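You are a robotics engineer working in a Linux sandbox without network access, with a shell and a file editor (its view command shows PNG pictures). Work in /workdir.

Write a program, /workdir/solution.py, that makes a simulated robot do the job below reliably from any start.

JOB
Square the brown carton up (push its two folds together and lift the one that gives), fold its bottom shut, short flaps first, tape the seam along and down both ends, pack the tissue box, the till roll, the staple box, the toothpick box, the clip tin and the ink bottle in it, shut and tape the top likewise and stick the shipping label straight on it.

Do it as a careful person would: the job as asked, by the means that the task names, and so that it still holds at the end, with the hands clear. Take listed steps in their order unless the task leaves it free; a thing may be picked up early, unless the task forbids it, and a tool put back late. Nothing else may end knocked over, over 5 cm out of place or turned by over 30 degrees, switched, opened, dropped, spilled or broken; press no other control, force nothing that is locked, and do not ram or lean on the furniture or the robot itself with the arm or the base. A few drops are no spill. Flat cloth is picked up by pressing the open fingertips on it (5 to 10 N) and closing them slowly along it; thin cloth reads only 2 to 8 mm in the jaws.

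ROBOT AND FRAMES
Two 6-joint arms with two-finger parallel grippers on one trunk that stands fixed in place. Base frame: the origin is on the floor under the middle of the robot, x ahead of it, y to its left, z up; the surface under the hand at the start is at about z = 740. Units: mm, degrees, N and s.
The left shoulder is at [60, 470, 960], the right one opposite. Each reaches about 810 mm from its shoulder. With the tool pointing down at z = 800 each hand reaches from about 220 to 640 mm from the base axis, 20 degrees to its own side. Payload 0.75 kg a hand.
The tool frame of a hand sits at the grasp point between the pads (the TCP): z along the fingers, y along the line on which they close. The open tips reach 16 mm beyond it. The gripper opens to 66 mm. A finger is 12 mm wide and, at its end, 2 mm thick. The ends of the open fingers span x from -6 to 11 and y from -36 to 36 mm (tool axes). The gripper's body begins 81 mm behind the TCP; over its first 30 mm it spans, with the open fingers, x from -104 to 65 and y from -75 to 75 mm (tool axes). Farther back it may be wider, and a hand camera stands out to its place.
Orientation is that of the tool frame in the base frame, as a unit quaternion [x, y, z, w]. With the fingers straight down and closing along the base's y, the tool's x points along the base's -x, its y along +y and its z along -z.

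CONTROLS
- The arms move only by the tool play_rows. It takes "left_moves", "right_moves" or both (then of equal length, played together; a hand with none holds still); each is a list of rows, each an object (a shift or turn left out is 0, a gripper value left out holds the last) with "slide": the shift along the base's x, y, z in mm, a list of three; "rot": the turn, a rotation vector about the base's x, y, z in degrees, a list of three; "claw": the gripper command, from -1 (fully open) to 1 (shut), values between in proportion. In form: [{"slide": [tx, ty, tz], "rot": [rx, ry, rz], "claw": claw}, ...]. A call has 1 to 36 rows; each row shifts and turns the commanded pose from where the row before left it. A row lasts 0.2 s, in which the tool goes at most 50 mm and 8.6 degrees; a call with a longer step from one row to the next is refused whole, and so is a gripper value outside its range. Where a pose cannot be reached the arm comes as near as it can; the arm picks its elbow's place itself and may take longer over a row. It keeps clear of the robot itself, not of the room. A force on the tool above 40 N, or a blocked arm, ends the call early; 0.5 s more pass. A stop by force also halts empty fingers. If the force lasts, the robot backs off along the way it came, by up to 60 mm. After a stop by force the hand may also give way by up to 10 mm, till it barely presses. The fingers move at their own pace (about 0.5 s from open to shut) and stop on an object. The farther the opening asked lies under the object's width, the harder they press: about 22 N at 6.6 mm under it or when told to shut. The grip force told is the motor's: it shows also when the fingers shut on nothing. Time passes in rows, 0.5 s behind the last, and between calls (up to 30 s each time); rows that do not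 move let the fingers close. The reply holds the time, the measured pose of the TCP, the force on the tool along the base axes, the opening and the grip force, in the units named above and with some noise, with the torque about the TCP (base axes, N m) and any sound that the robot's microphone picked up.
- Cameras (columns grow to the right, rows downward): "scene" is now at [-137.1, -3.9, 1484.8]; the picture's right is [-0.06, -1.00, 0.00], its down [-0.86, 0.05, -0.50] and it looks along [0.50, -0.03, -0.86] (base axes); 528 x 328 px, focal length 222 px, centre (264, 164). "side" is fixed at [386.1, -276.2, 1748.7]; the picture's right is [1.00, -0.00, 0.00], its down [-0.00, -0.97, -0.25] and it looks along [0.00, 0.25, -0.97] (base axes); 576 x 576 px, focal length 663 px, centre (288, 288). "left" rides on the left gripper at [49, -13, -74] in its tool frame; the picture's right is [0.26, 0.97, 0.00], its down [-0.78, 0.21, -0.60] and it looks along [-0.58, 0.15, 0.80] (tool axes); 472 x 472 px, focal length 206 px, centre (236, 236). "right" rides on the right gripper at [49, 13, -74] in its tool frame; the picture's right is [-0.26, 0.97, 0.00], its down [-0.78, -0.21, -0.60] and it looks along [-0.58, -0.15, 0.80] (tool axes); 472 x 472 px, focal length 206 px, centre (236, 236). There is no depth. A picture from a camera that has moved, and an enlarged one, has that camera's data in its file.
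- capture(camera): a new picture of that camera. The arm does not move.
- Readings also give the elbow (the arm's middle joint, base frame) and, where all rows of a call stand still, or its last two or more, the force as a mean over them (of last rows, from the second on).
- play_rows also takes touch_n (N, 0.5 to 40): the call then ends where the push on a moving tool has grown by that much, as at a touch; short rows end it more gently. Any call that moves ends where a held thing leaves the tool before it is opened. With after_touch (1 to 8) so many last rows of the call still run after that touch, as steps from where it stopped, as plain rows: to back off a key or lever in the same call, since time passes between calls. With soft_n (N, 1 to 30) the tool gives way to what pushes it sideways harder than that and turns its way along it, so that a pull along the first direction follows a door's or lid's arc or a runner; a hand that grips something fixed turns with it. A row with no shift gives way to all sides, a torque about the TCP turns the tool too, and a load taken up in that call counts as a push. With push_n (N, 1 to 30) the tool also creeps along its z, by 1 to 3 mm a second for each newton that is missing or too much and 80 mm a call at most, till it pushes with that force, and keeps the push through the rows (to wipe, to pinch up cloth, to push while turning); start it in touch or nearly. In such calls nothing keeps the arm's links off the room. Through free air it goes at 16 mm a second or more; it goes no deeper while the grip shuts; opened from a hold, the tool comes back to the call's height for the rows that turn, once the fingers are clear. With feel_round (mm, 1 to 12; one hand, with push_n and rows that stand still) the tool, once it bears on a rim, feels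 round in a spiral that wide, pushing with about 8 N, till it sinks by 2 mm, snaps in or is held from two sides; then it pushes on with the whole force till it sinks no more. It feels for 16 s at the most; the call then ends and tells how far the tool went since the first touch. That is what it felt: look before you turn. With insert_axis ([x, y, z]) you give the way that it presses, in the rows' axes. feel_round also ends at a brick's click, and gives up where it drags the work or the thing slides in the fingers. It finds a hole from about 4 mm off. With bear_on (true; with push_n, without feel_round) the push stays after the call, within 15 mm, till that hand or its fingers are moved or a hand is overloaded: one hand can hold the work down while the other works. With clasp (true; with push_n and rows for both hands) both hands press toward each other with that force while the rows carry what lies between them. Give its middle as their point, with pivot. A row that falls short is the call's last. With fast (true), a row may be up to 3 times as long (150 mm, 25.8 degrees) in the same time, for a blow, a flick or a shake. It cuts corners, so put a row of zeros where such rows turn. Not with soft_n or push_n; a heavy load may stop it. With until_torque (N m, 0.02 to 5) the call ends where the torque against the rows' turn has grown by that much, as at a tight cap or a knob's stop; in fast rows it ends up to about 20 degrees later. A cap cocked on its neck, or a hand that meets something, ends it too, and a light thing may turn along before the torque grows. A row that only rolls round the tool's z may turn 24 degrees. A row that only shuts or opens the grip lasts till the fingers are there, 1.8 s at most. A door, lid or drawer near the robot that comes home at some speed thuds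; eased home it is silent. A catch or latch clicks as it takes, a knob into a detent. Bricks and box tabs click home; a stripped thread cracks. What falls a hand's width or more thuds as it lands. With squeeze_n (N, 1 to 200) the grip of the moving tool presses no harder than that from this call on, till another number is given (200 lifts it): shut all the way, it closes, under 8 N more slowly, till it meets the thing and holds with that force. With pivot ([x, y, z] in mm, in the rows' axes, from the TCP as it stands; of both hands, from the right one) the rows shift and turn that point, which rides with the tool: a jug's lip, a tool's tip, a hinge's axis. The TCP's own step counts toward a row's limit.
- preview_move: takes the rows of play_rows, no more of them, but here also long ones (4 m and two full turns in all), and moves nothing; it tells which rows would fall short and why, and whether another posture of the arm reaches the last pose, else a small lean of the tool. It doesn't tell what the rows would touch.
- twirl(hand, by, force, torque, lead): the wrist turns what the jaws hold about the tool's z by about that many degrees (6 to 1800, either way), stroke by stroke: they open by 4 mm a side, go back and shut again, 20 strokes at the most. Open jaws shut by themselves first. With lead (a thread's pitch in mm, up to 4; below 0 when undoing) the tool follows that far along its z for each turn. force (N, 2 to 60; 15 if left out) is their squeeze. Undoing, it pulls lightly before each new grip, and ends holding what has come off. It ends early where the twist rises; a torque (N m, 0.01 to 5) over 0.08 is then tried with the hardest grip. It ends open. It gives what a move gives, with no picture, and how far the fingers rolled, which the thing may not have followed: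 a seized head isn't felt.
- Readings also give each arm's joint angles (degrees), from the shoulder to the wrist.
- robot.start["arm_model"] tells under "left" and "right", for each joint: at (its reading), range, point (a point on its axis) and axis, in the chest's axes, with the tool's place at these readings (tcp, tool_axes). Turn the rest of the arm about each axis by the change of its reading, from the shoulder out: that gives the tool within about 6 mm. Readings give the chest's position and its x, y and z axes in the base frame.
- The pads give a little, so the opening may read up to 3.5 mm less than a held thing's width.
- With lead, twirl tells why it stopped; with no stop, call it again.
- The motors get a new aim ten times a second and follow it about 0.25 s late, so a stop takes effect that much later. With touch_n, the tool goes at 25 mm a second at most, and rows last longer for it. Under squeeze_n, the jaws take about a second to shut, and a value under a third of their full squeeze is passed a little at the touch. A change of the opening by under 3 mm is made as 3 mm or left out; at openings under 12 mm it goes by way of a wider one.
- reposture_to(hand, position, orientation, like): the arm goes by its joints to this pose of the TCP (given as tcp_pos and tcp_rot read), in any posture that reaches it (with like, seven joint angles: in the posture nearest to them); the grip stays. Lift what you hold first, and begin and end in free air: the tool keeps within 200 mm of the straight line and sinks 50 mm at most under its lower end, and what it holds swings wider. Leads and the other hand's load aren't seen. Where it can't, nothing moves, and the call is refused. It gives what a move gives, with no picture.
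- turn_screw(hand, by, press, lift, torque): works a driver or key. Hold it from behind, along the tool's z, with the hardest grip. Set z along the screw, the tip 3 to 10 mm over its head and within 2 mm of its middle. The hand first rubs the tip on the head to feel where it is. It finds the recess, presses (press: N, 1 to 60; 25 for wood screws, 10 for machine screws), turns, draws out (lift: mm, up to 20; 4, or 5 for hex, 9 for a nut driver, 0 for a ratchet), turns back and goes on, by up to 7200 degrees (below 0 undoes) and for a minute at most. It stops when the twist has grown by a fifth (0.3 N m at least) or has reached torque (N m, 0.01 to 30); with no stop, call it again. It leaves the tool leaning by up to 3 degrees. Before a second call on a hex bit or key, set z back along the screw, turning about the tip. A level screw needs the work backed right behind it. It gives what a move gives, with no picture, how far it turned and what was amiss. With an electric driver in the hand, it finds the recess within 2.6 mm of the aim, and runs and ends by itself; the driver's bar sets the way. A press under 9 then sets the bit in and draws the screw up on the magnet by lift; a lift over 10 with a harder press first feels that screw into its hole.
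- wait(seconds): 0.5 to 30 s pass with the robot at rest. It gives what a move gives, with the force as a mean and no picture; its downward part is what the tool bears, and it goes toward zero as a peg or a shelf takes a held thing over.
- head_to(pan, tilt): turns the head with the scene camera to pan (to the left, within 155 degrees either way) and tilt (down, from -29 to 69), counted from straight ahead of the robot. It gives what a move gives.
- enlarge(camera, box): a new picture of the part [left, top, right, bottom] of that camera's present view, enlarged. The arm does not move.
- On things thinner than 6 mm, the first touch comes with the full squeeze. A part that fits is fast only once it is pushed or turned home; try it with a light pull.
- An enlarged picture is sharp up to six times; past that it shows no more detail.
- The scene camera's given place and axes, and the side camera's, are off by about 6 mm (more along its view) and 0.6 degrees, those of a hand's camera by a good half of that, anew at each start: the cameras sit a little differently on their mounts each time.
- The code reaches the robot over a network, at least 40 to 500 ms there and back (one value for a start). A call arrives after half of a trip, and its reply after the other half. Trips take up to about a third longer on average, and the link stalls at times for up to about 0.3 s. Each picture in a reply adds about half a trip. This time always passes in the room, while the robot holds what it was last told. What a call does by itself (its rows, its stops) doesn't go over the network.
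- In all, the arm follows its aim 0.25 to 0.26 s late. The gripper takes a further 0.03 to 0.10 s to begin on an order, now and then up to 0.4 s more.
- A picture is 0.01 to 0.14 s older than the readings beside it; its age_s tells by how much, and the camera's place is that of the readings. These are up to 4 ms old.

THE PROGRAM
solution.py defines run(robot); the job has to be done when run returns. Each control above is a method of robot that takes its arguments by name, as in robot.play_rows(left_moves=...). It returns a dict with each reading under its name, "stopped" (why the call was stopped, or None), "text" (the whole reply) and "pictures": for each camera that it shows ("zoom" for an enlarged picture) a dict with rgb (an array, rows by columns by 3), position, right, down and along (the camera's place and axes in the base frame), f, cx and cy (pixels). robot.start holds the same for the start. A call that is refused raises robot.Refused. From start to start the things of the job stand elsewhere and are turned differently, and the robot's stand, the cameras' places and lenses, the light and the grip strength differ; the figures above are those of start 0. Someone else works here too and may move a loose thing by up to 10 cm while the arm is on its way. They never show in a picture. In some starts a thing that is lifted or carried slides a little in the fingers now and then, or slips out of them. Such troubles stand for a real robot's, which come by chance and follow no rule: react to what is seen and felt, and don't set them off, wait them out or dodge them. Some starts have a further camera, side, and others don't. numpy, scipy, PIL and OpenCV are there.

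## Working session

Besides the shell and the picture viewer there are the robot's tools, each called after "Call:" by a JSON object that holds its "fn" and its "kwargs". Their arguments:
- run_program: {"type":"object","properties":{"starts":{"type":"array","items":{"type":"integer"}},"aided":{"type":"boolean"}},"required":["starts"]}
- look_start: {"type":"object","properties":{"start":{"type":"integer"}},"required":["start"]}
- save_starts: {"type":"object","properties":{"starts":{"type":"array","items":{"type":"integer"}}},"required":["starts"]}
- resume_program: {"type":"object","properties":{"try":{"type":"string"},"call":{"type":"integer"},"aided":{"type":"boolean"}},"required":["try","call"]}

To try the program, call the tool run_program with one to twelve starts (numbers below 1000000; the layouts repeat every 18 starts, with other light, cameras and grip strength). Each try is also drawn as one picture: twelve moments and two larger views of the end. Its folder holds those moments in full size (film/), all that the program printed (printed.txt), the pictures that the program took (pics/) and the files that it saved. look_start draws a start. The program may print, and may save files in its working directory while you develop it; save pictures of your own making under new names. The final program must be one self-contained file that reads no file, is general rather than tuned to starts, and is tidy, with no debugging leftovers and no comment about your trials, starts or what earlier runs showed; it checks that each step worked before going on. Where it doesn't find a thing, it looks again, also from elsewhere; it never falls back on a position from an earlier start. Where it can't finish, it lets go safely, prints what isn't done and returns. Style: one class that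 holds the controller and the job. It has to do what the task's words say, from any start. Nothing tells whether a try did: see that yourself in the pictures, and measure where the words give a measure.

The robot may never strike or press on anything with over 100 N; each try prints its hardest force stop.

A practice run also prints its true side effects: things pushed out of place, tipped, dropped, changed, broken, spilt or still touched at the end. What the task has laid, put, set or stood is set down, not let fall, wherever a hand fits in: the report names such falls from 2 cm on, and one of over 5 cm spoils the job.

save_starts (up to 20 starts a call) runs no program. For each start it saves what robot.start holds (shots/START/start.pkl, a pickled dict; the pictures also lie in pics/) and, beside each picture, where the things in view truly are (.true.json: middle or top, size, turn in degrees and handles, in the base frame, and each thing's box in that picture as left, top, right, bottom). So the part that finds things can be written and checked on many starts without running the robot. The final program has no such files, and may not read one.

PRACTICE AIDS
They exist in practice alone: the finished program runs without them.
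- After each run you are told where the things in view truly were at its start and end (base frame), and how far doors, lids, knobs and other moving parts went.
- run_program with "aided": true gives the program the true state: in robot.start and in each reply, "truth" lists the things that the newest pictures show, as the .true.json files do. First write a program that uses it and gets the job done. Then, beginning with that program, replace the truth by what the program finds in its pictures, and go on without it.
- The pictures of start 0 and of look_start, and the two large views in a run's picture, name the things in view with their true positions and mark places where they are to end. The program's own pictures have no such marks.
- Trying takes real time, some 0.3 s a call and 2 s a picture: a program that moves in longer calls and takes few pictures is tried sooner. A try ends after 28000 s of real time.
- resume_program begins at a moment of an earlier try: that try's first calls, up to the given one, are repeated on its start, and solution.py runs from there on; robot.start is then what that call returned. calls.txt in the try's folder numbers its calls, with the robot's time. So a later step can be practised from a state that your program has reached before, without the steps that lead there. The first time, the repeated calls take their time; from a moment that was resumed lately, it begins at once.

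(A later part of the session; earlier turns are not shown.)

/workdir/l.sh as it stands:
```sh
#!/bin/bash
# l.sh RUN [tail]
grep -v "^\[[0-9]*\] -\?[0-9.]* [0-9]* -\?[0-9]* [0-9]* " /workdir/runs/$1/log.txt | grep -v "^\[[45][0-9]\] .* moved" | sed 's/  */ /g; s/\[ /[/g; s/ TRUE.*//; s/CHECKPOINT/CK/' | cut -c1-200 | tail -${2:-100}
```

```bash
cd /workdir && cat src/8_pack.py src/dev.py
```

```text
    # ---- turning the carton over and packing it ----

    def lay_down(self):
        """Clasps the carton's ends and rolls it onto its back wall; the left fingertips are the pivot."""
        box, frames, paths = self.box, [], {}
        for roll, lift in ((0, 0), (0, 18), *((roll, 22) for roll in range(15, 91, 15)), (90, 0)):
            middle = box.middle + np.maximum(0, (420, self.gun[1] + 322, 0) - box.middle) * roll / 90
            frames.append((vec(*middle[:2], TABLE + 131 * cos(roll) + 84 * sin(roll) + lift), box.R @ Rx(-roll)))
        for h, opening, rolls in (("left", 0, (0, -20)), ("right", 48, (-6, 4))):
            out, ways = side(h) * X, []
            for roll, lean in product(rolls, (78, 84)):
                R = Rx(roll) @ leaning(-out, lean, -side(h) * Y)
                poses = [tip_at(middle + B @ (out * (LONG + BOARD + 1) + (0, -45, 10)), (B if opening else box.R) @ R)
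                         for middle, B in frames]
                poses = [backed(poses[0], 20), *poses, backed(poses[-1], 20)]
                ways.append((-lean, poses, poses))
            del self.things["carton"]
            paths[h] = self.choose(h, "clasp the carton", ways, opening=opening)
            self.expect(*box.upper)
            self.go(h, paths[h][0], opening)
        self.settle(*HANDS, within=2)
        self.make_sure("carton", self.find_box)
        self.follow({h: paths[h][1:2] for h in HANDS}, step=6)
        self.push = {h: -side(h) * box.R[:, 0] * 8 for h in HANDS}
        self.stay(*HANDS)
        self.follow({h: paths[h][2:-1] for h in HANDS}, step=10, swing=4, hold=1)
        self.ease()
        self.follow({h: paths[h][-1:] for h in HANDS}, step=8)
        self.box = Box(frames[-1][0], box.R @ Rx(90), lower=(90,) * 4)
        self.expect(0, 0, 0, 0)
        self.park(*HANDS)
        self.find_box(box)

    def turn_over(self):
        for _ in range(4):
            with suppress(Moved):
                self.lay_down()
            if lies(self.box):
                return self.stand_at(PACKING_PLACE)
        raise Trouble("the carton does not turn over")

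    def grasps(self, name, place, slew=0):
        """A thing's place with each yaw at which the jaws can take it, or slew it round a little, and the cost of that."""
        if is_round(name):
            return [(0, place + (0, 0, spin, 0)) for spin in range(0, 360, 20)]
        return [(abs(off) * 2, place + (0, 0, spin + off, 0)) for spin in (0, 180) for off in {-slew, 0, slew}]

    def plan_carry(self, h, name, ends, tilts, rise, slew):
        """The places at which a hand takes and leaves one of the goods, and its tilt; the ends are (cost, place)."""
        shape, ways, width = self.things.pop(name), [], GOODS[name].width
        where = dict(want=14, least=3, touching=("table", "goods board"))
        for tilt in tilts:
            takes = [(cost, [take, moved(take, 85 * Z)], place)
                     for cost, place in self.grasps(name, self.goods[name], slew) for take in [taking(name, *place, tilt)]]
            a, start = self.rate(h, takes, opening=min(66, width + 26), **where)
            puts = [(cost, [moved(put, rise), put], place) for cost, place in ends if a < np.inf for put in [taking(name, *place, tilt)]]
            b, end = self.rate(h, puts, opening=width + 9, **where)
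            ways.append((a + b + abs(tilt) / 5, start, end, tilt))
        self.things[name] = shape
        cost, *way = min(ways, key=first)
        if cost == np.inf:
            raise NoWay(f"the {h} hand finds no way to carry the {name}")
        return way

    def take(self, h, name, place, tilt):
        take, jaws = taking(name, *place, tilt), min(66, GOODS[name].width + 26)
        self.go(h, moved(take, 60 * Z), jaws)
        self.move(h, *moved(take, 40 * Z), step=15)
        place = place + self.look_closer(h, name, self.goods[name])
        take = taking(name, *place, tilt)
        self.move(h, *moved(take, 24 * Z), step=15)
        self.settle(h)
        self.move(h, *take, step=9)
        self.settle(h, within=2.5)
        if abs(self.grip(h, 0, 10) + 1 - GOODS[name].width) > 5:
            self.grip(h, jaws)
            self.shift(h, 60 * Z, step=15)
            raise Moved(f"the fingers miss the {name}")
        del self.things[name]
        self.held[h] = carried(good_balls(name, *place), -take[0] @ take[1], take[1].T)
        self.move(h, *moved(take, 85 * Z), step=15)

    def carry(self, h, name, ends, tilts=(-25, -12, 0, 15, 30, 40, 48), rise=70 * Z):
        """Takes one of the goods to the best of some places."""
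        start, end, tilt = self.plan_carry(h, name, ends, tilts, rise, 0.7 * (66 - GOODS[name].width) * (len(tilts) > 1))
        put = taking(name, *end, tilt)
        self.take(h, name, start, tilt)
        self.go(h, moved(put, rise))
        self.settle(h, within=3)
        self.peek_held(h, name, end + (0, 0, 0, rise[2]))
        self.move(h, *moved(put, 22 * Z), step=15)
        self.settle(h)
        self.move(h, *put, step=6)
        self.unload(h)
        arrived = self.opening(h) > GOODS[name].width - 8
        self.grip(h, GOODS[name].width + 9)
        self.shift(h, rise, step=15)
        if name in self.goods and end[3] != TABLE:
            self.peek_held(h, name, end)
        if not arrived:
            raise Moved(f"the {name} has slipped out of the hand")
        self.goods[name], self.things[name] = end, good_blocks(name, *end)

    def pass_on(self, h, name):
        """Sets one of the goods down beside the carton, as the right hand can take it."""
        spots = []
        for along, across in product(range(-170, -261, -15), range(-150, 61, 30)):
            x, y, _ = self.on_top(along, across)
            if x > self.edge + 60 and self.floor_room([(0, 0)], (x, y, 0), name) > GOODS[name].size[0] / 2 + 15:
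                for yaw in range(0, 360, 20):
                    qs = [self.inverse("right", *taking(name, x, y, yaw, TABLE + up, STOWING_TILT)) for up in (0, 85)]
                    if min(map(slack, qs)) > 4:
                        room = self.room("right", qs, 66, ("table", name)).min()
                        spots.append((max(0, 25 - room) ** 2 / 5 + max(0, 20 - slack(qs[0])), vec(x, y, yaw, TABLE)))
        if is_round(name):
            spots = {tuple(spot[:2]): (cost, spot) for cost, spot in sorted(spots, key=lambda c: -c[0])}.values()
        self.carry(h, name, [(cost, end) for cost, spot in spots if cost < 80 for _, end in self.grasps(name, spot)])

    def set_aside(self, name, wanted):
        """The left hand takes one of the goods away from another, to the free part of the table."""
        spots = [vec(x, y, yaw, TABLE) for x, y in product(self.edge + np.arange(140, 300, 30), range(330, 481, 30))
                 if self.floor_room([(0, 0)], (x, y, 0), name) > 60 and self.between(wanted, (x, y)) > 230 for yaw in (-30, 0, 30)]
        self.carry("left", name, [(0, end) for spot in spots for _, end in self.grasps(name, spot)])

    def between(self, name, place):
        return norm(self.goods[name][:2] - place[:2])

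    def swivel(self, name):
        """Pushes one end of a box that lies across the left arm's reach, so that it turns."""
        (x, y, yaw, foot), (a, b, c), ways = self.goods[name], GOODS[name].size, []
        across = abs(wrap(yaw - heading(vec(x, y, 0) - shoulder("left")), 180)) > 58 and not is_round(name)
        for spin, end, tilt in product((90, -90), (1, -1), (30, 38, 46)) if across else ():
            C, R = Rz(yaw + spin), Rz(yaw + spin + 20 * end) @ leaning(X, tilt, Y)
            poses = [tip_at(vec(x, y, foot + c - 13) + C @ (ahead - b / 2, end * (a / 2 - 8), up), R)
                     for ahead, up in ((-16, 60), (-16, 0), (24, 0), (10, 60))]
            ways.append((tilt / 5, poses + [taking(name, x, y, yaw + spin + 30 * end, foot, 44)], (poses, end)))
        poses, end = self.choose("left", f"turn the {name}", ways, least=3, opening=0, touching=(name, "goods board", "table"))
        self.go("left", poses[0], 0)
        self.settle("left")
        self.follow({"left": poses[1:]}, step=6)
        self.goods[name] = vec(x, y, yaw - 45 * end, foot)

    def berth(self, name):
        (along, across, yaw), on = GOODS[name].berth, GOODS[name].on
        return vec(*self.on_top(along, across)[:2], heading(self.box.R[:, 0]) + yaw, TABLE + 2 * BOARD + (GOODS[on].size[2] if on else 0))

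    def stow(self, name):
        self.carry("right", name, [(0, self.berth(name))], [STOWING_TILT], Z * (TABLE + 205 - self.berth(name)[3]))
        self.packed.append(name)
        del self.things[name]

    def peek_held(self, h, name, place):
        pass

    def pack_next(self):
        """Stows the next of the goods, or else does what brings that nearer."""
        name, *later = (name for name in GOODS if name not in self.packed)
        around = sorted((self.between(name, self.goods[other]), other) for other in later)
        steps = [(self.stow, name), (self.pass_on, "left", name), (self.pass_on, "right", name), (self.swivel, name)]
        for step, *args in steps + [(self.set_aside, other, name) for gap, other in around if gap < 210]:
            with suppress(NoWay):
                return step(*args)
        raise Trouble(f"no hand reaches the {name}")

    def pack(self):
        for _ in range(30):
            self.park(*HANDS)
            self.find_box()
            if len(self.packed) == len(GOODS):
                return
            self.bring(PACKING_PLACE)
            for name in GOODS.keys() - self.packed:
                self.find_good(name)
            with suppress(Moved):
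                self.pack_next()
        raise Trouble("the goods do not stay in the fingers")


import builtins, pickle, base64, json, traceback, zlib
np.set_printoptions(precision=1,suppress=True,linewidth=200)
_log=open('log.txt','w')
def print(*a,**k): builtins.print(*a,file=_log,flush=True,**k)
A=vec
I=lambda v:np.round(v).astype(int)
def pack_view(v): return (np.clip(v.rgb+.5,0,255).astype(np.uint8),)+tuple(v[1:])
EDGE=[230,260,230,245,320,240,255,290,260,245,240,270,280,260,235,245,300,240]
LAY=[(420,-77),(485,-79),(441,-155),(462,-31),(518,-66),(490,-182),(452,-121),(503,-135),(492,-126),(449,-75),(480,-128),(516,-139),(506,-128),(510,-205),(451,-81),(455,-93),(538,-184),(493,-114)]
SIDES=('front','right','back','left')
def true_box(truth,near):
    T={t['name'][13:]:t for t in truth if t['name'].startswith('brown carton')}
    now=lambda n,d=0:T.get(n,{}).get('now',d)
    cs=[now(n,None) for n in('left wall','right wall')]+[180-now('back wall') if 'back wall' in T else None]; cs=[c for c in cs if c is not None]
    corner=np.mean(cs) if cs else 90.
    fl=min(near.lower)>80; up,lo=(tuple(now(f'{k} {e} flap',d) for k in SIDES) for e,d in(('bottom',90*(fl or min(near.upper)>80)),('top',90*(fl and min(near.upper)>80))))
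    names=[n for k in SIDES for n in((k+' wall' if k!='front' else ''),k+' bottom flap',k+' top flap')]
    def res(x,R0):
        R=turn(x[3:6])@R0; P=panels(Box(x[:3],R,x[6],up,lo)); o=[[(x[6]-corner)*(3 if cs else .01)]]
        for i,n in enumerate(names):
            if n in T:
                o.append(P[i][1]-T[n]['centre'])
                if 'axis' in T[n]: o.append(60*np.cross(P[i][0][:,0 if i%3 else 2],T[n]['axis']))
        return np.concatenate(o)
    f,R0=min(((least_squares(res,np.r_[near.middle,0,0,0,corner],args=(near.R@M,)),near.R@M) for M in(np.eye(3),Rx(180),Ry(180),Rz(180))),key=lambda c:c[0].cost)
    x=f.x; R=turn(x[3:6])@R0; c=x[6]; sw=lambda a,o:tuple(a[i] for i in o)
    bs=[Box(x[:3],R,c,up,lo),Box(x[:3],R@Rz(180),c,sw(up,(2,3,0,1)),sw(lo,(2,3,0,1))),Box(x[:3],R@Rx(180),180-c,sw(lo,(2,1,0,3)),sw(up,(2,1,0,3))),Box(x[:3],R@Ry(180),180-c,sw(lo,(0,3,2,1)),sw(up,(0,3,2,1)))]
    return min(bs,key=lambda b:norm(turn_of(b.R@near.R.T)))
class Dev(Packer):
    n=0
    def __init__(s,robot,state=None):
        s.reply=robot.start; s.known={}
        if state:
            s.robot=robot; s.__dict__.update(pickle.loads(zlib.decompress(base64.b64decode(state))))
            s.things.pop('red tape gun',0); s.__dict__.setdefault('gun_home',s.gun); s.__dict__.setdefault('goods',{}); s.__dict__.setdefault('packed',[])
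            s.__dict__.setdefault('gains',{'scene':A(1.04,.96,1),'left':A(.99,.97,1.04),'right':A(1,.96,1.05)})
            for a,b in(('gun','tape gun'),('tape gun board','gun board'),('label feeder','label')):
                if a in s.things: s.things[b]=s.things.pop(a)
            s.things.pop('shipping label',0); s.__dict__.setdefault('label',A(577,174,0))
            if len(s.__dict__.get('grasp',''))==3: s.grasp=holding_gun(np.zeros(3),np.eye(3),*s.grasp)
            if 'box' in s.__dict__: s.box=Box(*s.box)
            if 'wide' in s.__dict__: s.wide=View(*s.wide)
            if 'left_tcp_pos' in robot.start: s.last=robot.start
        else: super().__init__(robot)
        for t in robot.start.get('truth',[]): s.known[t['name']]=t
    def call(s,name,**k):
        r=super().call(name,**k); s.n+=1; s.reply=r
        if r.get('stopped'): print(f'   [{s.n}] STOP',r['stopped'][:110])
        if r.get('heard') and not s.rolling: print(f'   [{s.n}] HEARD',r['heard'])
        for l in r.get('text','').split('\n'):
            if name=='play_rows' and not l.startswith(('clock','left_','right_','chest','head','left joints','right joints','stopped','heard','truth')) and l: print(f'   [{s.n}] TEXT',l[:170])
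        for t in r.get('truth',[]): s.known[t['name']]=t
        return r
    def save(s,tag=''):
        open(f'ck_{s.n}.pkl','wb').write(s.state()); print('CHECKPOINT',s.n,tag,'t=%.0f'%s.last['clock'])
    def dump(s,tag,**d):
        d={k:pack_view(v) if isinstance(v,View) else v for k,v in d.items()}
        pickle.dump(d|{'truth':s.reply.get('truth'),'known':s.known,'q':{h:s.joints(h) for h in HANDS},'open':{h:s.opening(h) for h in HANDS}},open(f'd_{s.n:04d}_{tag}.pkl','wb'))
    def need(s,name):
        for c in('scene','left','right','side'):
            if any(t['name']==name for t in s.reply.get('truth',[])): return True
            try: s.call('capture',camera=c)
            except Exception: pass
    def resync(s,h):
        if s.n>60: print(f'[{s.n}] RESYNC',h,s.trim[h]+s.posture[h]-s.joints(h))
        super().resync(h)
    def thing(s,name): return s.known.get(name)
    def cs(s):
        T={t['name']:t for t in s.reply.get('truth',[])}; o=''
        for n in('brown carton','brown carton inside'):
            if n in T: t=T[n]; o+=f"{n[13:15]}{I(t.get('centre',t.get('top')))} yaw={t['yaw']:.0f} tilt={t.get('tilt')} "; break
        for n,t in sorted(T.items()):
            if 'now' in t and abs(t['now']-90)>2.5 and abs(t['now'])>2.5: o+=''.join(w[0].upper() if i==0 else w[0] for i,w in enumerate(n.split()[2:4]))+f"={t['now']:.0f} "
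        print('      ',o)
    def ts(s,name):
        t=[t for t in s.reply.get('truth',[]) if t['name']==name]; print('      ',t and {k:v for k,v in t[0].items() if k not in('box','size')})
    def true_grip(s):
        t=[t for t in s.reply.get('truth',[]) if t['name']=='red tape gun']
        if not t: return None
        p,R=s.pose('right'); c,h=(A(*t[0]['centre'])-p)@R,(A(*t[0]['handles'][0])-p)@R; d=c-h
        a=np.degrees(np.arctan2(-d[0],d[2])); w=np.degrees(np.arcsin(d[1]/norm(d)))-10
        return a,w,h+3.6*unit(d*(1,0,1)),t[0]
    def fresh(s,name): return next((t for t in s.reply.get('truth',[]) if t['name']==name),None)
    def locate(s,name,view,*a,**k):
        r=super().locate(name,view,*a,**k); s.q=s.qq=max(r[0],s.q if s.tries else 0); s.tries+=1; Dev.view=view; return r
    tries=0; q=0; frame=None
    def qs(s): o=f'q={s.q:.2f}'+(f'x{s.tries}' if s.tries>1 else ''); s.tries=0; return o
    def state(s):
        d={k:v for k,v in s.__dict__.items() if k not in('robot','reply')}|{'last':{k:v for k,v in s.last.items() if k not in('pictures','truth','text')}}
        if 'box' in d: d['box']=tuple(s.box)
        if 'wide' in d: d['wide']=(None,)+tuple(s.wide[1:])
        return zlib.compress(pickle.dumps(d))
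    def keep(s,tag,st,*a): pickle.dump({'view':pack_view(Dev.view),'state':st,'args':a,'truth':s.reply.get('truth')},open(f'v_{s.n:04d}_{tag}.pkl','wb'))
    def seek(s,name,near,*a):
        st=s.state()
        try: p=super().seek(name,near,*a)
        finally: s.keep('seek',st,name)
        t=s.fresh({'label':'shipping label','tape gun':'red tape gun'}.get(name,name)); d=norm((p-near[:3])[:2]); q=s.qs()
        if (d>3 and s.n>60) or 'x' in q or s.q<.42: print(f'[{s.n}]',name,I(p),q,'moved %.0f'%d,t and f"err {I(wrap(p-A(*t['centre'][:2],t['yaw']),180))} z {t['foot_top_z'][0]:.0f} tilt {t['tilt']}" or '')
        return p
    def find_box(s,*a,**k):
        st,was=s.state(),s.box
        try: super().find_box(*a,**k)
        finally: s.keep('box',st,*map(tuple,a))
        b=s.box; e=''
        if s.fresh('brown carton') or s.fresh('brown carton back wall'):
            t=true_box(s.reply['truth'],b); s.frame=(t.middle,t.R); e=f'err {I(measures(b)-measures(t))} dz {b.middle[2]-t.middle[2]:.0f}'
        d=I(measures(b)-measures(was))[:4]; q=s.qs()
        if abs(d).max()>3 or s.qq<.5 or k: print(f'[{s.n}] box','L' if lies(b) else 'U',I(measures(b)),q,'off',d,e)
    def look_closer(s,h,name,p):
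        st=s.state()
        try: d=super().look_closer(h,name,p); q=s.qs(); (norm(d)>7 or s.qq<.4 or len(s.held[h])) and print(f'[{s.n}]','held' if len(s.held[h]) else 'closer',h[0],name[:4],I(d),q); return d
        except Moved: print(f'[{s.n}] closer',h,name,'MOVED',s.qs()); raise
        finally: s.keep('closer',st,h,name,p)
    def peek_held(s,*a):
        with suppress(Moved): s.look_closer(*a)
    def make_sure(s,name,f):
        try: super().make_sure(name,f)
        except Moved: print(f'[{s.n}] MOVED',name); raise
    def rel(s):
        G=s.pose('right')[1]@s.grasp[1].T; pin=s.grasp[0]+3*s.grasp[1][:,2]-GRIP; a=-heading(s.grasp[1][::2,2]); o=f"at {I((s.tip('right')-s.on_top(0,0))@s.box.R)} lean {np.degrees(np.arcsin(G[2,1])):.0f} a={a:.0f} pin {I(pin)} wag {I(turn_of(s.grasp[1]@holding_gun(0*Z,np.eye(3),a)[1].T)[::2])} {s.qs()}"
        t=s.fresh('red tape gun')
        if t and s.frame: o+=f" TRUE {I((A(*t['centre'])+G@ROLLER-s.frame[0])@s.frame[1]-54*Z)}"
        return o
    rolling=False
    def find_grasp(s):
        st=s.state()
        try: super().find_grasp()
        finally: s.keep('held',st)
        if not s.rolling: print(f'[{s.n}] grasp',s.rel())
    def roll(s,*a):
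        s.rolling=True; o=super().roll(*a); s.rolling=False; print(f'[{s.n}]',*(f'{x:g}' for x in (*a,0,0)[:6]),s.rel(),'st',I(s.steer),o if o!='None' else ''); return o
    def peek(s,c,P,mm):
        if c=='scene': return s.zoom(A(*P),mm)
        cam=s.mounted(c,View(None,0,0,205.5,A(235.5,235.5))) if c in HANDS else view_of(s.call('capture',camera=c)['pictures'][c])
        size=2*cam.centre+1; half=size*min(.5,cam.f*mm/max(1,(P-cam.p)@cam.R[:,2])/size[1]); at=np.clip(project(cam,A(*P)),half,size-half)
        s.call('enlarge',camera=c,box=[int(b) for b in(*(at-half),*(at+half))])
    def feltf(s,h):
        q=s.joints(h); cmd=inverse(h,*s.aim[h],q-s.zero[h])
        d=cmd+s.zero[h]+sag(h,q)-q-wind_up(h,q,*s.load[h])
        J=np.column_stack([wind_up(h,q,e,s.point[h]) for e in np.eye(3)])
        return np.linalg.lstsq(J/JOINT_FRICTION[:,None],d/JOINT_FRICTION,rcond=None)[0]
    def show(s,tag='',hs=HANDS,C=np.eye(3)):
        o=f'[{s.n}] {tag}'
        for h in hs:
            p,R=s.pose(h); gp,gR=s.goal[h]
            try: f=I(s.feltf(h)@C)
            except Exception: f=None
            o+=f' | {h[0]} e={I((p+R@s.point[h]-gp-gR@s.point[h])@C)} r={norm(turn_of(R@gR.T)):.0f} f={f} op={s.opening(h):.0f}'
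        print(o)
    def adjust(s,place,sightings):
        0 and s.dump('cal',place=place,mount=dict(s.mount),sightings=[(c,q,pack_view(v),(r[0][1:],r[1])) for c,q,v,r in sightings])
        super().adjust(place,sightings); print('views',len(sightings),'flat',s.flat)
    def squeeze(s,place,*a):
        super().squeeze(place,*a)
        if a[0] in(135,): s.show(f'th={a[0]} span={s.span():.0f}',C=Rz(place[2]))
    def prise_open(s,k):
        r=super().prise_open(k); print('prise',k,r,'ground %.1f'%s.ground); return r
    verbose=False
    def grip(s,h,o,*k):
        if o==12 and s.opening(h)>1: s.show('release',[h])
        r=super().grip(h,o,*k)
        if k==(200,): print(f'[{s.n}] grip',h,r,s.last[h+'_gripper_force'])
        return r
    def follow(s,paths,*a,**k):
        r=super().follow(paths,*a,**k)
        if s.verbose: s.show(hs=list(paths),C=s.box.R); s.cs()
        return r
def checkpointed(*names):
    for nm in names:
        def f(s,*a,_f=getattr(Dev,nm),_n=nm,**k): s.save(_n); return _f(s,*a,**k)
        setattr(Dev,nm,f)
def verbose(*names):
    for nm in names:
        def f(s,*a,_f=getattr(Dev,nm),**k):
            Dev.verbose=True
            try: return _f(s,*a,**k)
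            finally: Dev.verbose=False
        setattr(Dev,nm,f)
def after(name,f):
    g=getattr(Dev,name)
    def w(s,*a,**k): r=g(s,*a,**k); f(s); return r
    setattr(Dev,name,w)
def stepwise(look=None):
    f=Dev.follow
    def g(s,paths,*a,**k):
        for i in range(len(next(iter(paths.values())))):
            r=f(s,{h:p[i:i+1] for h,p in paths.items()},*a,**k)
            if look: look(s)
            if r: return r
    Dev.follow=g

def note_tape(s,out,contrast,view,across):
    s.digits=(s.digits if out else 'tape')+' '+''.join(str(min(9,int(20*c))) for c in contrast[::2 if out else 5]); s.dump('tape',view=view,marks=across)
    if out==1: print(f'[{s.n}]',s.digits)
Dev.note_tape=note_tape
```

```bash
cd /workdir && cat src/5_square.py src/6_fold.py src/9_label.py
```

```text
    # ---- squaring the carton up ----

    def others(self, *but):
        return [b for name, bs in self.things.items() if name not in ("table", "carton") + but for b in bs]

    def floor_room(self, points, place, *but):
        """The least level distance from some points, given in the axes of a place, to what stands on the table."""
        balls = carried(np.column_stack([points, np.zeros((len(points), 2))]), vec(*place[:2], TABLE), Rz(place[2]))
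        return gaps(balls, [(R, middle, half + 500 * Z) for R, middle, half in self.others(*but)]).min()

    def lying_place(self, step, least, most, ahead=0):
        """The place, within some shifts of the lying carton, at which the hands fit best for a step of squaring up."""
        reach = LONG + 2 * SHORT * cos(step[0])
        rim = border((LONG + reach) / 2, 130) + ((reach - LONG) / 2, 0)
        hands = np.vstack([carried(hand_balls(h, 24), *pose) for h, pose in at_folds(np.zeros(3), *step[:4], 4).items()])

        def cost(place):
            nearest = min(place[0] + Rz(place[2])[0, :2] @ p for p in ((-LONG, -40), (LONG, -60), (reach, -40)))
            qs = [self.inverse(h, *pose) for at in (step, EASING[0], EASING[-1]) for h, pose in at_folds(place, *at[:4]).items()]
            if nearest < self.edge or min(map(margin, qs)) < 4:
                return np.inf
            rub = min(self.floor_room(rim, self.flat + (place - self.flat) * k) + 3 - (6 + step[0] / 6) * k ** 4
                      for k in np.linspace(0.2, 1, 5))
            room = gaps(carried(hands, vec(*place[:2], 0), Rz(place[2])), self.others()).min()
            return (max(0, 18 + step[0] / 6 - room) ** 2 + 3 * min(0, rub) ** 2 + max(0, 12 - min(map(slack, qs))) ** 2
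                    + norm((place - self.flat) * (1, 1, 4)) / 10 + (max(0, ahead - place[0]) / 2) ** 2)

        dice = np.random.default_rng(2)
        best = (cost(self.flat) - 25, self.flat)
        for k in range(2500):
            shift = dice.uniform(least, most) if k < 1800 else best[1] - self.flat + dice.normal(0, (10, 4, 1.5))
            place = self.flat + np.clip(shift, least, most)
            best = min(best, (cost(place), place), key=first)
        if not np.isfinite(best[0]):
            raise Trouble("there is no place at which both hands reach the carton's folds")
        return best[1]

    def sliding(self, h, place, spots):
        """Tool poses that keep a fingertip on a spot of the flat carton while it slides to a place."""
        ways = []
        for spot, tilt, aside in product(spots, (10, 25, 38, 50), range(-60, 61, 15)):
            on = [vec(*p[:2], TABLE + 8) + Rz(p[2]) @ vec(*spot, 0) for p in np.linspace(self.flat, place, 5)]
            C = Rz(heading(on[0] - shoulder(h)) + aside)
            poses = [tip_at(p, leaning(C[:, 0], tilt, C[:, 1]), HEEL) for p in on]
            ways.append((tilt / 10 + abs(aside) / 20 - spot[1] / 40, poses, poses))
        return self.choose(h, "the flat carton", ways, least=6, opening=8, touching=("table", "carton"))

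    def slide_flat(self, place):
        """Presses the fingertips on the flat carton and draws it to a place; it takes both hands to turn it."""
        try:
            paths = {"left": self.sliding("left", place, [(-65, 0), (-80, -105), (-40, -105)])}
        except Trouble:
            paths = {}
            place = self.flat + 0.7 * (place - self.flat + (Rz(place[2]) - Rz(self.flat[2]))[:, 0] * SHORT) * (1, 1, 0)
        paths["right"] = self.sliding("right", place, [(90, 0), (90, -40)])
        for h in paths:
            self.go(h, moved(paths[h][0], 40 * Z), 8)
        self.make_sure("carton", self.find_flat)
        self.follow({h: paths[h][:1] for h in paths}, step=10)
        for h in paths:
            self.push[h] = unit(paths[h][-1][0] - paths[h][0][0] - Z) * 2 - Z * 7
        self.stay(*paths)
        self.follow(paths, step=10, hold=1)
        self.follow({h: [moved(poses[-1], (poses[-1][0] - self.pose(h)[0]) * (1, 1, 0))] for h, poses in paths.items()}, step=6, hold=1)
        self.ease()
        self.follow({h: [moved(paths[h][-1], 60 * Z)] for h in paths})
        self.flat = place

    def squeeze(self, place, corner, lift, left_tilt, right_tilt, force):
        """Pushes the folds together till the carton's corner has that angle."""
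        u = Rz(place[2])[:, 0]
        self.push = {"left": u * min(force, 12) - Z * (3 + force / 2) * (lift == 0), "right": -u * force}
        poses = at_folds(place, corner, lift, left_tilt, right_tilt)
        poses["left"] = moved(poses["left"], self.ground * Z)
        self.follow({h: [poses[h]] for h in HANDS}, step=4 if corner < 20 else 7)

    def span(self):
        return norm(self.tip("right") - self.tip("left"))

    def prise_open(self, higher):
        """Pushes the flat carton's folds together and lifts the right one; tells whether the carton gave."""
        u = Rz(self.flat[2])[:, 0]
        beside = at_folds(self.flat, *SQUARING[0][:4], off=6)
        self.point = {h: TOE for h in HANDS}
        for h in HANDS:
            self.go(h, moved(beside[h], 70 * Z), 24)
        self.make_sure("carton", self.find_box)
        self.follow({h: [moved(beside[h], 16 * Z)] for h in HANDS}, step=15)
        self.settle(*HANDS)
        self.follow({"left": [moved(beside["left"], 4 * Z)], "right": [beside["right"]]}, step=5)
        self.touch_down(*HANDS)
        self.ground = (self.goal["left"][0] - beside["left"][0])[2]
        self.shift("right", Z * higher)
        self.settle("right", within=0.8)
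        self.shift("right", -u * 16, step=4)
        self.push = {"left": u * 4 - Z * 6, "right": -u * 4}
        self.stay(*HANDS)
        flat, start = self.span(), dict(self.goal)
        self.flat[:2] += (u * ((self.tip("left") - vec(*self.flat[:2], 0)) @ u + LONG + 1))[:2]
        if abs(flat - 370) < 12:
            self.push = {"left": u * 10 - Z * 8, "right": -u * 10}
            self.stay(*HANDS)
            for step in SQUARING[1:5]:
                self.squeeze(self.flat, *step)
            if 12 < flat - self.span() < 36:
                return True
            self.follow({h: [start[h]] for h in HANDS}, step=8)
        self.ease()
        self.follow({h: [moved(beside[h], 4 * Z), moved(beside[h], 90 * Z)] for h in HANDS}, step=15)
        return False

    def overbend(self):
        """Squeezes the opened carton past square and lets it spring back."""
        u, end = Rz(self.flat[2])[:, 0], self.lying_place(EASING[-1], (-30, -80, 0), (80, 0, 0), ahead=400)
        for step in SQUARING[5:]:
            self.flat = self.flat - u * 6 * (step[0] > 100)
            self.squeeze(self.flat, *step)
        for step, place in zip(EASING, np.linspace(self.flat, end, len(EASING))):
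            self.squeeze(place, *step)
        self.follow({"left": [moved(self.goal["left"], 10 * Z - 14 * u)], "right": [moved(self.goal["right"], 60 * u)]}, step=7)
        self.shift("left", 110 * Z - 30 * u)
        self.things["carton"] = panels(lying(*end, 78))
        self.park(*HANDS)
        self.flat, self.box = end, lying(*end, 78)

    def stand_up(self, spot):
        """Takes the open carton by a long flap and stands it at a place."""
        box, ways = self.box, []
        high = HINGE[FRONT] + (BOARD / 2 if min(box.lower) > 80 else FLAP)
        start = measures(box)[:3]
        spot[2] = start[2] + wrap(spot[2] - start[2], 180)
        boxes = []
        for roll, part in STANDING:
            x, y, yaw = start + (spot - start) * part
            boxes.append(box._replace(middle=vec(x, y, box.middle[2]), R=Rz(yaw)))
            if lies(box):
                boxes[-1] = Box(vec(x, y, TABLE + 82 * cos(roll) + high * sin(roll)), Rz(yaw) @ Rx(90 - roll),
                                box.corner, (roll / 5 - 18,) * 4, box.lower)
        for along, slant, flip in product((-40, 0, 40), range(-48, 49, 8), (1, -1)):
            poses = [pinching(step, BACK, along, 48, slant, flip) for step in boxes]
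            poses = [backed(poses[0], 50)] + poses + [backed(poses[-1], 60)]
            ways.append((abs(along) / 8 + abs(slant) / 16, poses, poses))
        poses = self.choose("right", "a flap of the carton", ways, opening=60, touching=("carton",))
        self.go("right", poses[0], 60)
        self.settle("right", within=3)
        self.make_sure("carton", self.find_box)
        self.move("right", *poses[1], step=12)
        if self.pinch_flap("right"):
            self.follow({"right": poses[2:-1]}, step=15, hold=1, squeeze_n=26)
            self.box = boxes[-1]
        self.release_flap("right", 36)
        self.move("right", *backed(self.goal["right"], 60), step=15)
        self.find_box(box)

    def work_place(self, best=FOLDING_PLACE):
        """The free place for the standing carton that is nearest to the one at which the hands work best."""
        rated = []
        for x, y in product(range(320, 520, 5), range(-420, -80, 5)):
            room = self.floor_room(border(108, 83), (x, y, best[2]))
            rated.append((abs(x - best[0]) + abs(y - best[1]) + 30 * max(0, 35 - room) + 3 * max(0, self.edge + 115 - x), x, y))
        return vec(*min(rated)[1:], best[2])

    def place_flat(self):
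        for near_enough in (9, 9, 12, 16, 20):
            place = self.lying_place(SQUARING[0], (-220, -80, -15), (40, 80, 35))
            if norm((place - self.flat) * (1, 1, 3)) < near_enough:
                break
            self.slide_flat(place)
            self.find_flat()

    def stand_at(self, best):
        for _ in range(4):
            with suppress(Moved):
                self.stand_up(self.work_place(best))
            if not lies(self.box):
                return
        raise Trouble("the carton does not stand")

    def square_up(self):
        self.find_flat()
        for higher in (0.5, 2, 0, 3, 1, 2, 0, 4):
            with suppress(Moved):
                self.place_flat()
                if self.prise_open(higher):
                    self.overbend()
            self.find_flat(2, 20, 50)
            if self.box.corner > 60:
                return self.stand_at(FOLDING_PLACE)
        raise Trouble("the flat carton does not give")

    # ---- folding the flaps ----

    def on_top(self, along, across, up=0.0):
        """A point counted from the middle of the carton's shut top."""
        return self.box.middle + self.box.R @ vec(along, across, HINGE[FRONT] + BOARD + up)

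    def behind_flap(self, k, along, out, fold):
        p, F = on_flap(self.box, k, along, out, fold)
        return p - 3 * F[:, 1]

    def expect(self, *upper):
        self.box = self.box._replace(upper=upper)
        self.things["carton"] = panels(self.box) + [b for name in self.packed for b in good_blocks(name, *self.berth(name))]

    def bend(self, k, folds, place):
        """Pinches a flap, slides the carton by it to a place and leads the flap through some folds."""
        box, ways = self.box._replace(middle=vec(*place[:2], self.box.middle[2]), R=Rz(place[2]), corner=90.0), []
        for along, slant, flip in product((-20, 0, 20), range(-40, 41, 8), (1, -1)):
            poses = [pinching(self.box, k, along, out, slant, flip) for out in (95, 55)]
            poses += [pinching(box, k, along, 55, slant, flip, fold) for fold in folds]
            poses.append(pinching(box, k, along, 95, slant, flip, folds[-1]))
            ways.append((abs(along) / 10 + abs(slant) / 8, poses, poses))
        poses = self.choose("right", "a flap", ways, opening=8, touching=("carton",), least=-6)
        self.go("right", poses[0], 36)
        self.settle("right", within=3)
        self.make_sure("carton", self.find_box)
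        self.move("right", *poses[1], step=15)
        way_out = poses[0]
        if self.pinch_flap("right"):
            way_out = poses[-1]
            self.follow({"right": poses[2:-1]}, step=10)
            self.box = folded(box, k, folds[-1])
        self.release_flap("right", 24)
        self.move("right", *way_out, step=15)
        self.find_box()

    def crease(self):
        """Bends the short flaps in between the long ones, which holds the carton square."""
        for k in (LEFT, RIGHT) * 3:
            if self.box.upper[k] < 14 and max(self.box.lower) < 45:
                with suppress(Moved):
                    self.bend(k, (15, 35, 56, 28), self.work_place())

    def bring(self, best):
        """Slides the standing carton to its place for some work, unless it is there."""
        for _ in range(4):
            place = self.work_place(best)
            if norm((measures(self.box)[:3] - place) * (1, 1, 3)) < 22:
                break
            with suppress(Moved):
                self.bend(LEFT, [self.box.upper[LEFT]], place)

    def fold_short_flaps(self):
        """Each hand folds a short flap; the right hand's open jaws then hold both down."""
        (u, v, _), now = self.box.R.T, self.box.upper
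        self.point = {h: vec(0, 0, TIP) for h in HANDS}
        self.box = self.box._replace(corner=90.0)
        self.expect(now[FRONT], 106, now[BACK], 106)
        right = [tip_at(self.behind_flap(RIGHT, 14, 58 + fold / 8, fold), axes(-Z, -u), (0, -34, TIP))
                 for fold in (now[RIGHT] - 14, *np.maximum(now[RIGHT], (30, 55, 64, 72, 78, 92, 104)))]
        ways = []
        for tilt, off, flip in product((35, 40, 45, 50), (0, 10, 20), (1, -1)):
            poses = [tip_at(self.behind_flap(LEFT, -14, 60 - fold / 5.5, fold), Rz(off) @ leaning(u, tilt, flip * v))
                     for fold in (now[LEFT] - 14, *np.maximum(now[LEFT], (30, 58, 80, 95, 106, 106, 106)))]
            ways.append((tilt / 3 + off / 3, poses, poses))
        left = self.choose("left", "the left short flap", ways, opening=16, touching=("carton",), least=-3,
                           others=[self.inverse("right", *pose) for pose in right])
        self.expect(*now)
        self.go("right", moved(right[0], 50 * Z), 66)
        self.go("left", backed(left[0], 30), 16)
        self.make_sure("carton", self.find_box)
        self.follow({"left": left[:1], "right": right[:1]}, step=15)
        self.settle(*HANDS, within=2.5)
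        self.follow({"left": left[1:], "right": right[1:]}, step=8)
        self.expect(now[FRONT], 104, now[BACK], 104)
        self.shift("left", 60 * Z - 70 * u, step=15)
        self.find_box()

    def fold_near_flap(self):
        """The left hand pinches the near flap and holds it bent over the short ones."""
        now, ways = self.box.upper, []
        self.expect(90, 90, now[BACK], 90)
        for slant, along, flip in product((54, 58, 62, 66, 70), (-55, -65), (1, -1)):
            poses = [pinching(self.box, FRONT, along - 20, 100, slant, flip, now[FRONT])]
            poses += [pinching(self.box, FRONT, along, 55, slant, flip, fold) for fold in np.linspace(now[FRONT], 58, 5)]
            ways.append((abs(slant - 58) / 3, poses[1:], poses))
        poses = self.choose("left", "the near long flap", ways, opening=4, touching=("carton",), least=-3)
        self.expect(*now)
        self.go("left", poses[0], 30)
        self.settle("left", within=2.5)
        self.move("left", *poses[1], step=12)
        if not self.pinch_flap("left"):
            raise Moved("the fingers miss the near long flap")
        self.push["left"] = self.box.R @ (0, 2, -6)
        self.follow({"left": poses[2:]}, step=8)
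        self.expect(58, 88, now[BACK], 88)

    def astride(self, along, up):
        """The pose of the right hand with a fingertip over each long flap."""
        return tip_at(self.on_top(along, 0, up), self.box.R @ leaning(-X, 20, Y))

    def press_flaps(self, along):
        self.push["right"] = -12 * Z
        self.move("right", *self.astride(along, 2), step=8)
        self.expect(90, 90, 90, 90)

    def fold_far_flap(self):
        """The right hand draws the far flap over, takes the near one from the left hand and presses both down."""
        def behind(fold):
            return tip_at(self.behind_flap(BACK, 15, 68, fold), self.astride(0, 0)[1], (0, 34, TIP))

        self.shift("right", self.box.R @ (15, 0, 125))
        self.find_box()
        start = behind(self.box.upper[BACK] - 14)
        self.go("right", moved(start, 40 * Z), 66)
        self.move("right", *start)
        for fold in (25, 45, 64, 66, 68, 70):
            self.push = {"left": self.box.R @ (0, 4.5, -4), "right": self.box.R @ (0, -3.5 * cos(fold), -5 * sin(fold))}
            self.follow({"left": [self.goal["left"]], "right": [behind(fold)]}, step=8)
            self.box = folded(self.box, BACK, fold - 6)
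            self.find_box(flaps=[BACK])
            if self.box.upper[BACK] > 54:
                self.ease("left")
                self.release_flap("left", 16)
                self.move("left", *backed(self.goal["left"], 80), step=15)
                self.press_flaps(-15)
                self.ease()
                self.move("right", *self.astride(-15, 80), step=12)
                return
        raise Moved("the carton slides away under the far long flap")

    def let_go(self):
        """Opens the hands and takes them out of the way."""
        self.ease()
        for h in HANDS:
            if self.opening(h) < 16:
                self.release_flap(h, 24)
            self.park(h)

    def shut(self):
        for _ in range(5):
            with suppress(Moved):
                if self.box.upper[LEFT] < 75:
                    self.crease()
                    self.bring(FOLDING_PLACE)
                    self.fold_short_flaps()
                self.fold_near_flap()
                self.fold_far_flap()
            near, right, far, left = self.box.upper
            self.expect(near / 2, right, far / 2, left)
            self.let_go()
            self.find_box(flaps=(BACK, LEFT, RIGHT))
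            if self.box.upper[BACK] > 38 and self.box.upper[LEFT] > 75:
                return
        raise Trouble("the flaps do not stay folded")

    # ---- the label ----

    def plan_label(self):
        """The left hand's poses for peeling and for laying the label, and the label's place on a long flap."""
        start, ways = vec(*self.label[:2], FEED) + Rz(self.label[2]) @ (0, PINCH - 57, 0), []
        for skew, flip in product(range(-70, 71, 5), (1, -1)):
            peels, lays = [], []
            for dip in (15, 20, 25):
                pose = tip_at(start, leaning(Rz(self.label[2] + skew) @ Y, 90 - dip, flip * Z))
                poses = [backed(pose, 35), pose] + [moved(pose, Rz(self.label[2]) @ by) for by in PEELING]
                peels.append((abs(dip - 15), poses, poses))
            for spin, along, across in product((-90, 90), (0, -12, -24, -36), (-40, 40)):
                p, R = self.on_top(along, across), self.box.R @ Rz(spin)
                poses = [tip_at(p + R @ (0, *at), R @ Rx(-20) @ axes(Rz(skew) @ Y, flip * Z)) for at in LAYING]
                lays.append((across / 20 - along / 6, poses + [backed(poses[-1], 45)], (poses, p, R)))
            a, peel = self.rate("left", peels, want=14, least=2, opening=20, touching=("label",))
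            b, lay = self.rate("left", lays, want=14, least=2, opening=12, touching=("carton",))
            ways.append((a + b + (skew / 12) ** 2, peel, lay))
        cost, peel, lay = min(ways, key=first)
        if cost == np.inf:
            raise NoWay("the left hand finds no way to bring the label to the carton")
        return peel, *lay

    def find_held_label(self, p, R):
        """How far the label in the left hand is beside its place on the carton and turned from it, as the right hand sees it."""
        view, tip = self.see("right"), self.tip("left")
        quality, x, _ = self.locate("carton", view, lambda x: drooping(tip, R, *x), [(0, 0, yaw, 30, 34, 38) for yaw in range(-24, 25, 8)],
                                 (4, 4, 4, 5, 6, 8), likeness(view, "white", "card"))
        if quality < 0.4:
            raise Moved("the label is not in the hand")
        box = self.fit_box(view, self.box, spread=(4, 4, 0.01, 0.01, 0.01))[1]
        print('held label', round(quality, 2), x, box.middle - self.box.middle); self.dump('label', view=view, tip=tip, R=R, x=x, box=tuple(box))
        return (tip - p + self.box.middle - box.middle) @ R[:, 0] + x[0], x[2]

    def dab(self, pose):
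        self.move("right", *moved(pose, 14 * Z), step=15)
        self.move("right", *pose, step=5)
        self.push["right"] = -8 * Z
        self.stay("right", hold=2)

    def stick_label(self):
        self.find_label()
        self.find_box()
        peel, lay, p, R = self.plan_label()
        self.go("left", peel[0], 20)
        self.settle("left")
        self.make_sure("label", self.find_label)
        self.move("left", *peel[1], step=8)
        self.settle("left")
        self.grip("left", 0, 200)
        self.follow({"left": peel[2:]}, step=10)
        self.held["left"] = carried(np.array([(x, y, -0.7 * y, 16) for x in (-25, 25) for y in (25, 50, 75)]),
                                    vec(0, 0, TIP), lay[0][1].T @ R)
        self.go("left", lay[0])
        self.settle("left")
        self.held["left"], ways = np.zeros((0, 4)), []
        for tilt, flip in product(range(-40, 41, 8), (1, -1)):
            S = leaning(-R[:, 1], tilt, -flip * R[:, 0])
            poses = [tip_at(p + R @ at, S) for at in ((0, 58, 110), (0, 38, 0))]
            ways.append((abs(tilt - 20) / 4 - 10 * flip, poses, poses))
        over, press = self.choose("right", "the label", ways, opening=40, touching=("carton",))
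        self.go("right", over, 40)
        aside, yaw = self.find_held_label(p, R)
        lay = [tip_at(tcp + S[:, 2] * TIP - aside * R[:, 0], Rz(-yaw) @ S) for tcp, S in lay]
        self.move("left", *lay[0])
        self.settle("left", within=1)
        self.follow({"left": lay[1:]}, step=5)
        self.dab(press)
        self.grip("left", 12)
        self.follow({"left": [backed(lay[-1], 45), moved(backed(lay[-1], 70), 60 * Z)]}, step=8)
        for back in (38, 76):
            self.ease()
            self.shift("right", 14 * Z)
            self.dab(moved(press, -back * R[:, 1]))
        self.leave_seam("right")
        self.park(*HANDS)

    # ---- the job ----

    def attempt(self, step, *args):
        """Takes a step; and again if the thing that it is about has moved."""
        for _ in range(3):
            with suppress(Moved):
                return step(*args)
        return step(*args)

    def get_bearings(self):
        self.swing_to({h: PARK for h in HANDS})
        self.calibrate()
        self.survey()

    def label_box(self):
        self.attempt(self.stick_label)
```

```bash
cd /workdir && ls runs | grep 113 && ./l.sh 113_start71 200 | grep -n -B3 -A3 STOP; for s in 59 68 71 72; do grep -h "tape [0-9]\|held " runs/113_start$s/log.txt | cut -c1-90 | tr '\n' ';' ; echo; done
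```

```text
113_start59
113_start60
113_start63
113_start64
113_start65
113_start67
113_start68
113_start70
113_start71
113_start72
[310] tape 999999999999999999999 77777766 55443333;[356] held l stap [ 2 -1  0  4] q=0.65;[384] held r stap [-1  2  0 -5] q=0.48;[409] held l toot [ 3 -1  0  5] q=0.61;[438] held r toot [-2  2  1  0] q=0.56;[463] held l tiss [-1  2 -1 -1] q=0.57;[494] held r tiss [-1 -1  0 -1] q=0.59;[517] held l clip [ 2  1  0 -2] q=0.55;[545] held r clip [ 0 -2  0  0] q=0.47;[571] held l till [ 4 -1  0  2] q=0.58;[595] held r till [-1  0  0 -2] q=0.62;[622] held l ink  [ 2 -2  0  3] q=0.51;[648] held r ink  [1 1 0 3] q=0.36;[833] tape 999999999999999999999 54444443 66555555;held label 0.6 [ 0.4  5.   0.5 19.9 34.3 33.8] [ 1.  -0.2  0. ];
[377] tape 999999999999999999999 45555555 99999999;[416] held l stap [ 1 -2 -1  3] q=0.66;[446] held r stap [-4  3  0 -5] q=0.48;[477] held r toot [-1  1  0  3] q=0.52;[504] held l tiss [ 2 -2  0 -6] q=0.39;[530] held r tiss [-1 -2  0 -3] q=0.62;[552] held l clip [ 0 -1  0  2] q=0.55;[582] held r clip [-2 -2  0  0] q=0.49;[604] held l till [-1  0  0 -3] q=0.48;[627] held r till [1 0 0 3] q=0.57;[647] held l ink  [2 0 0 3] q=0.50;[670] held r ink  [0 3 0 3] q=0.27;[852] tape 999999999999999999999 76665665 99999888;held label 0.61 [ 1.7 -1.   0.6 21.1 34.5 32.4] [-0.4 -0.3  0. ];
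[302] tape 999999999999999999999 68999998 77575554;   [341] STOP stopped in row 7 (left hand): the held thing left the tool; the commanded po;[423] held l clip [-1  2  0 -4] q=0.51;[450] held l stap [0 1 7 0] q=0.57;[481] held r stap [-2  0  0  1] q=0.57;[514] held r toot [-2  3  1  2] q=0.49;[543] held l tiss [0 1 1 1] q=0.62;[582] held r tiss [-1  1  0  4] q=0.66;[607] held l clip [0 1 0 2] q=0.52;[633] held r clip [-1 -1  0 -1] q=0.46;[661] held r till [1 1 0 0] q=0.59;[686] held l ink  [0 0 0 0] q=0.51;[712] held r ink  [-5 -1  0 -3] q=0.29;[896] tape 999999999999999999999 33333333 54445544;held label 0.68 [-5.6 -0.3  0.3 20.9 33.8 31.9] [0.8 0.  0. ];
[316] tape 999999999999999999999 55555554 99999999;[360] held r stap [ 1 -3  0 -3] q=0.52;[385] held l toot [-2  0  0  2] q=0.64;[408] held r toot [ 0 -2  0 -1] q=0.53;[431] held l tiss [ 1 -2  0  2] q=0.44;[458] held r tiss [ 1 -1  0  2] q=0.53;[488] held r clip [0 0 0 1] q=0.40;[510] held l till [ 0 -1  0  2] q=0.49;[536] held r till [1 0 0 2] q=0.53;[557] held l ink  [0 1 0 3] q=0.43;[582] held r ink  [ 3 -1  0 -1] q=0.28;[759] tape 999999999999999999999 75556556 99999999;held label 0.61 [ 1.9 -0.5 -0.4 20.6 34.5 32.2] [-0.5  0.7  0. ];
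```

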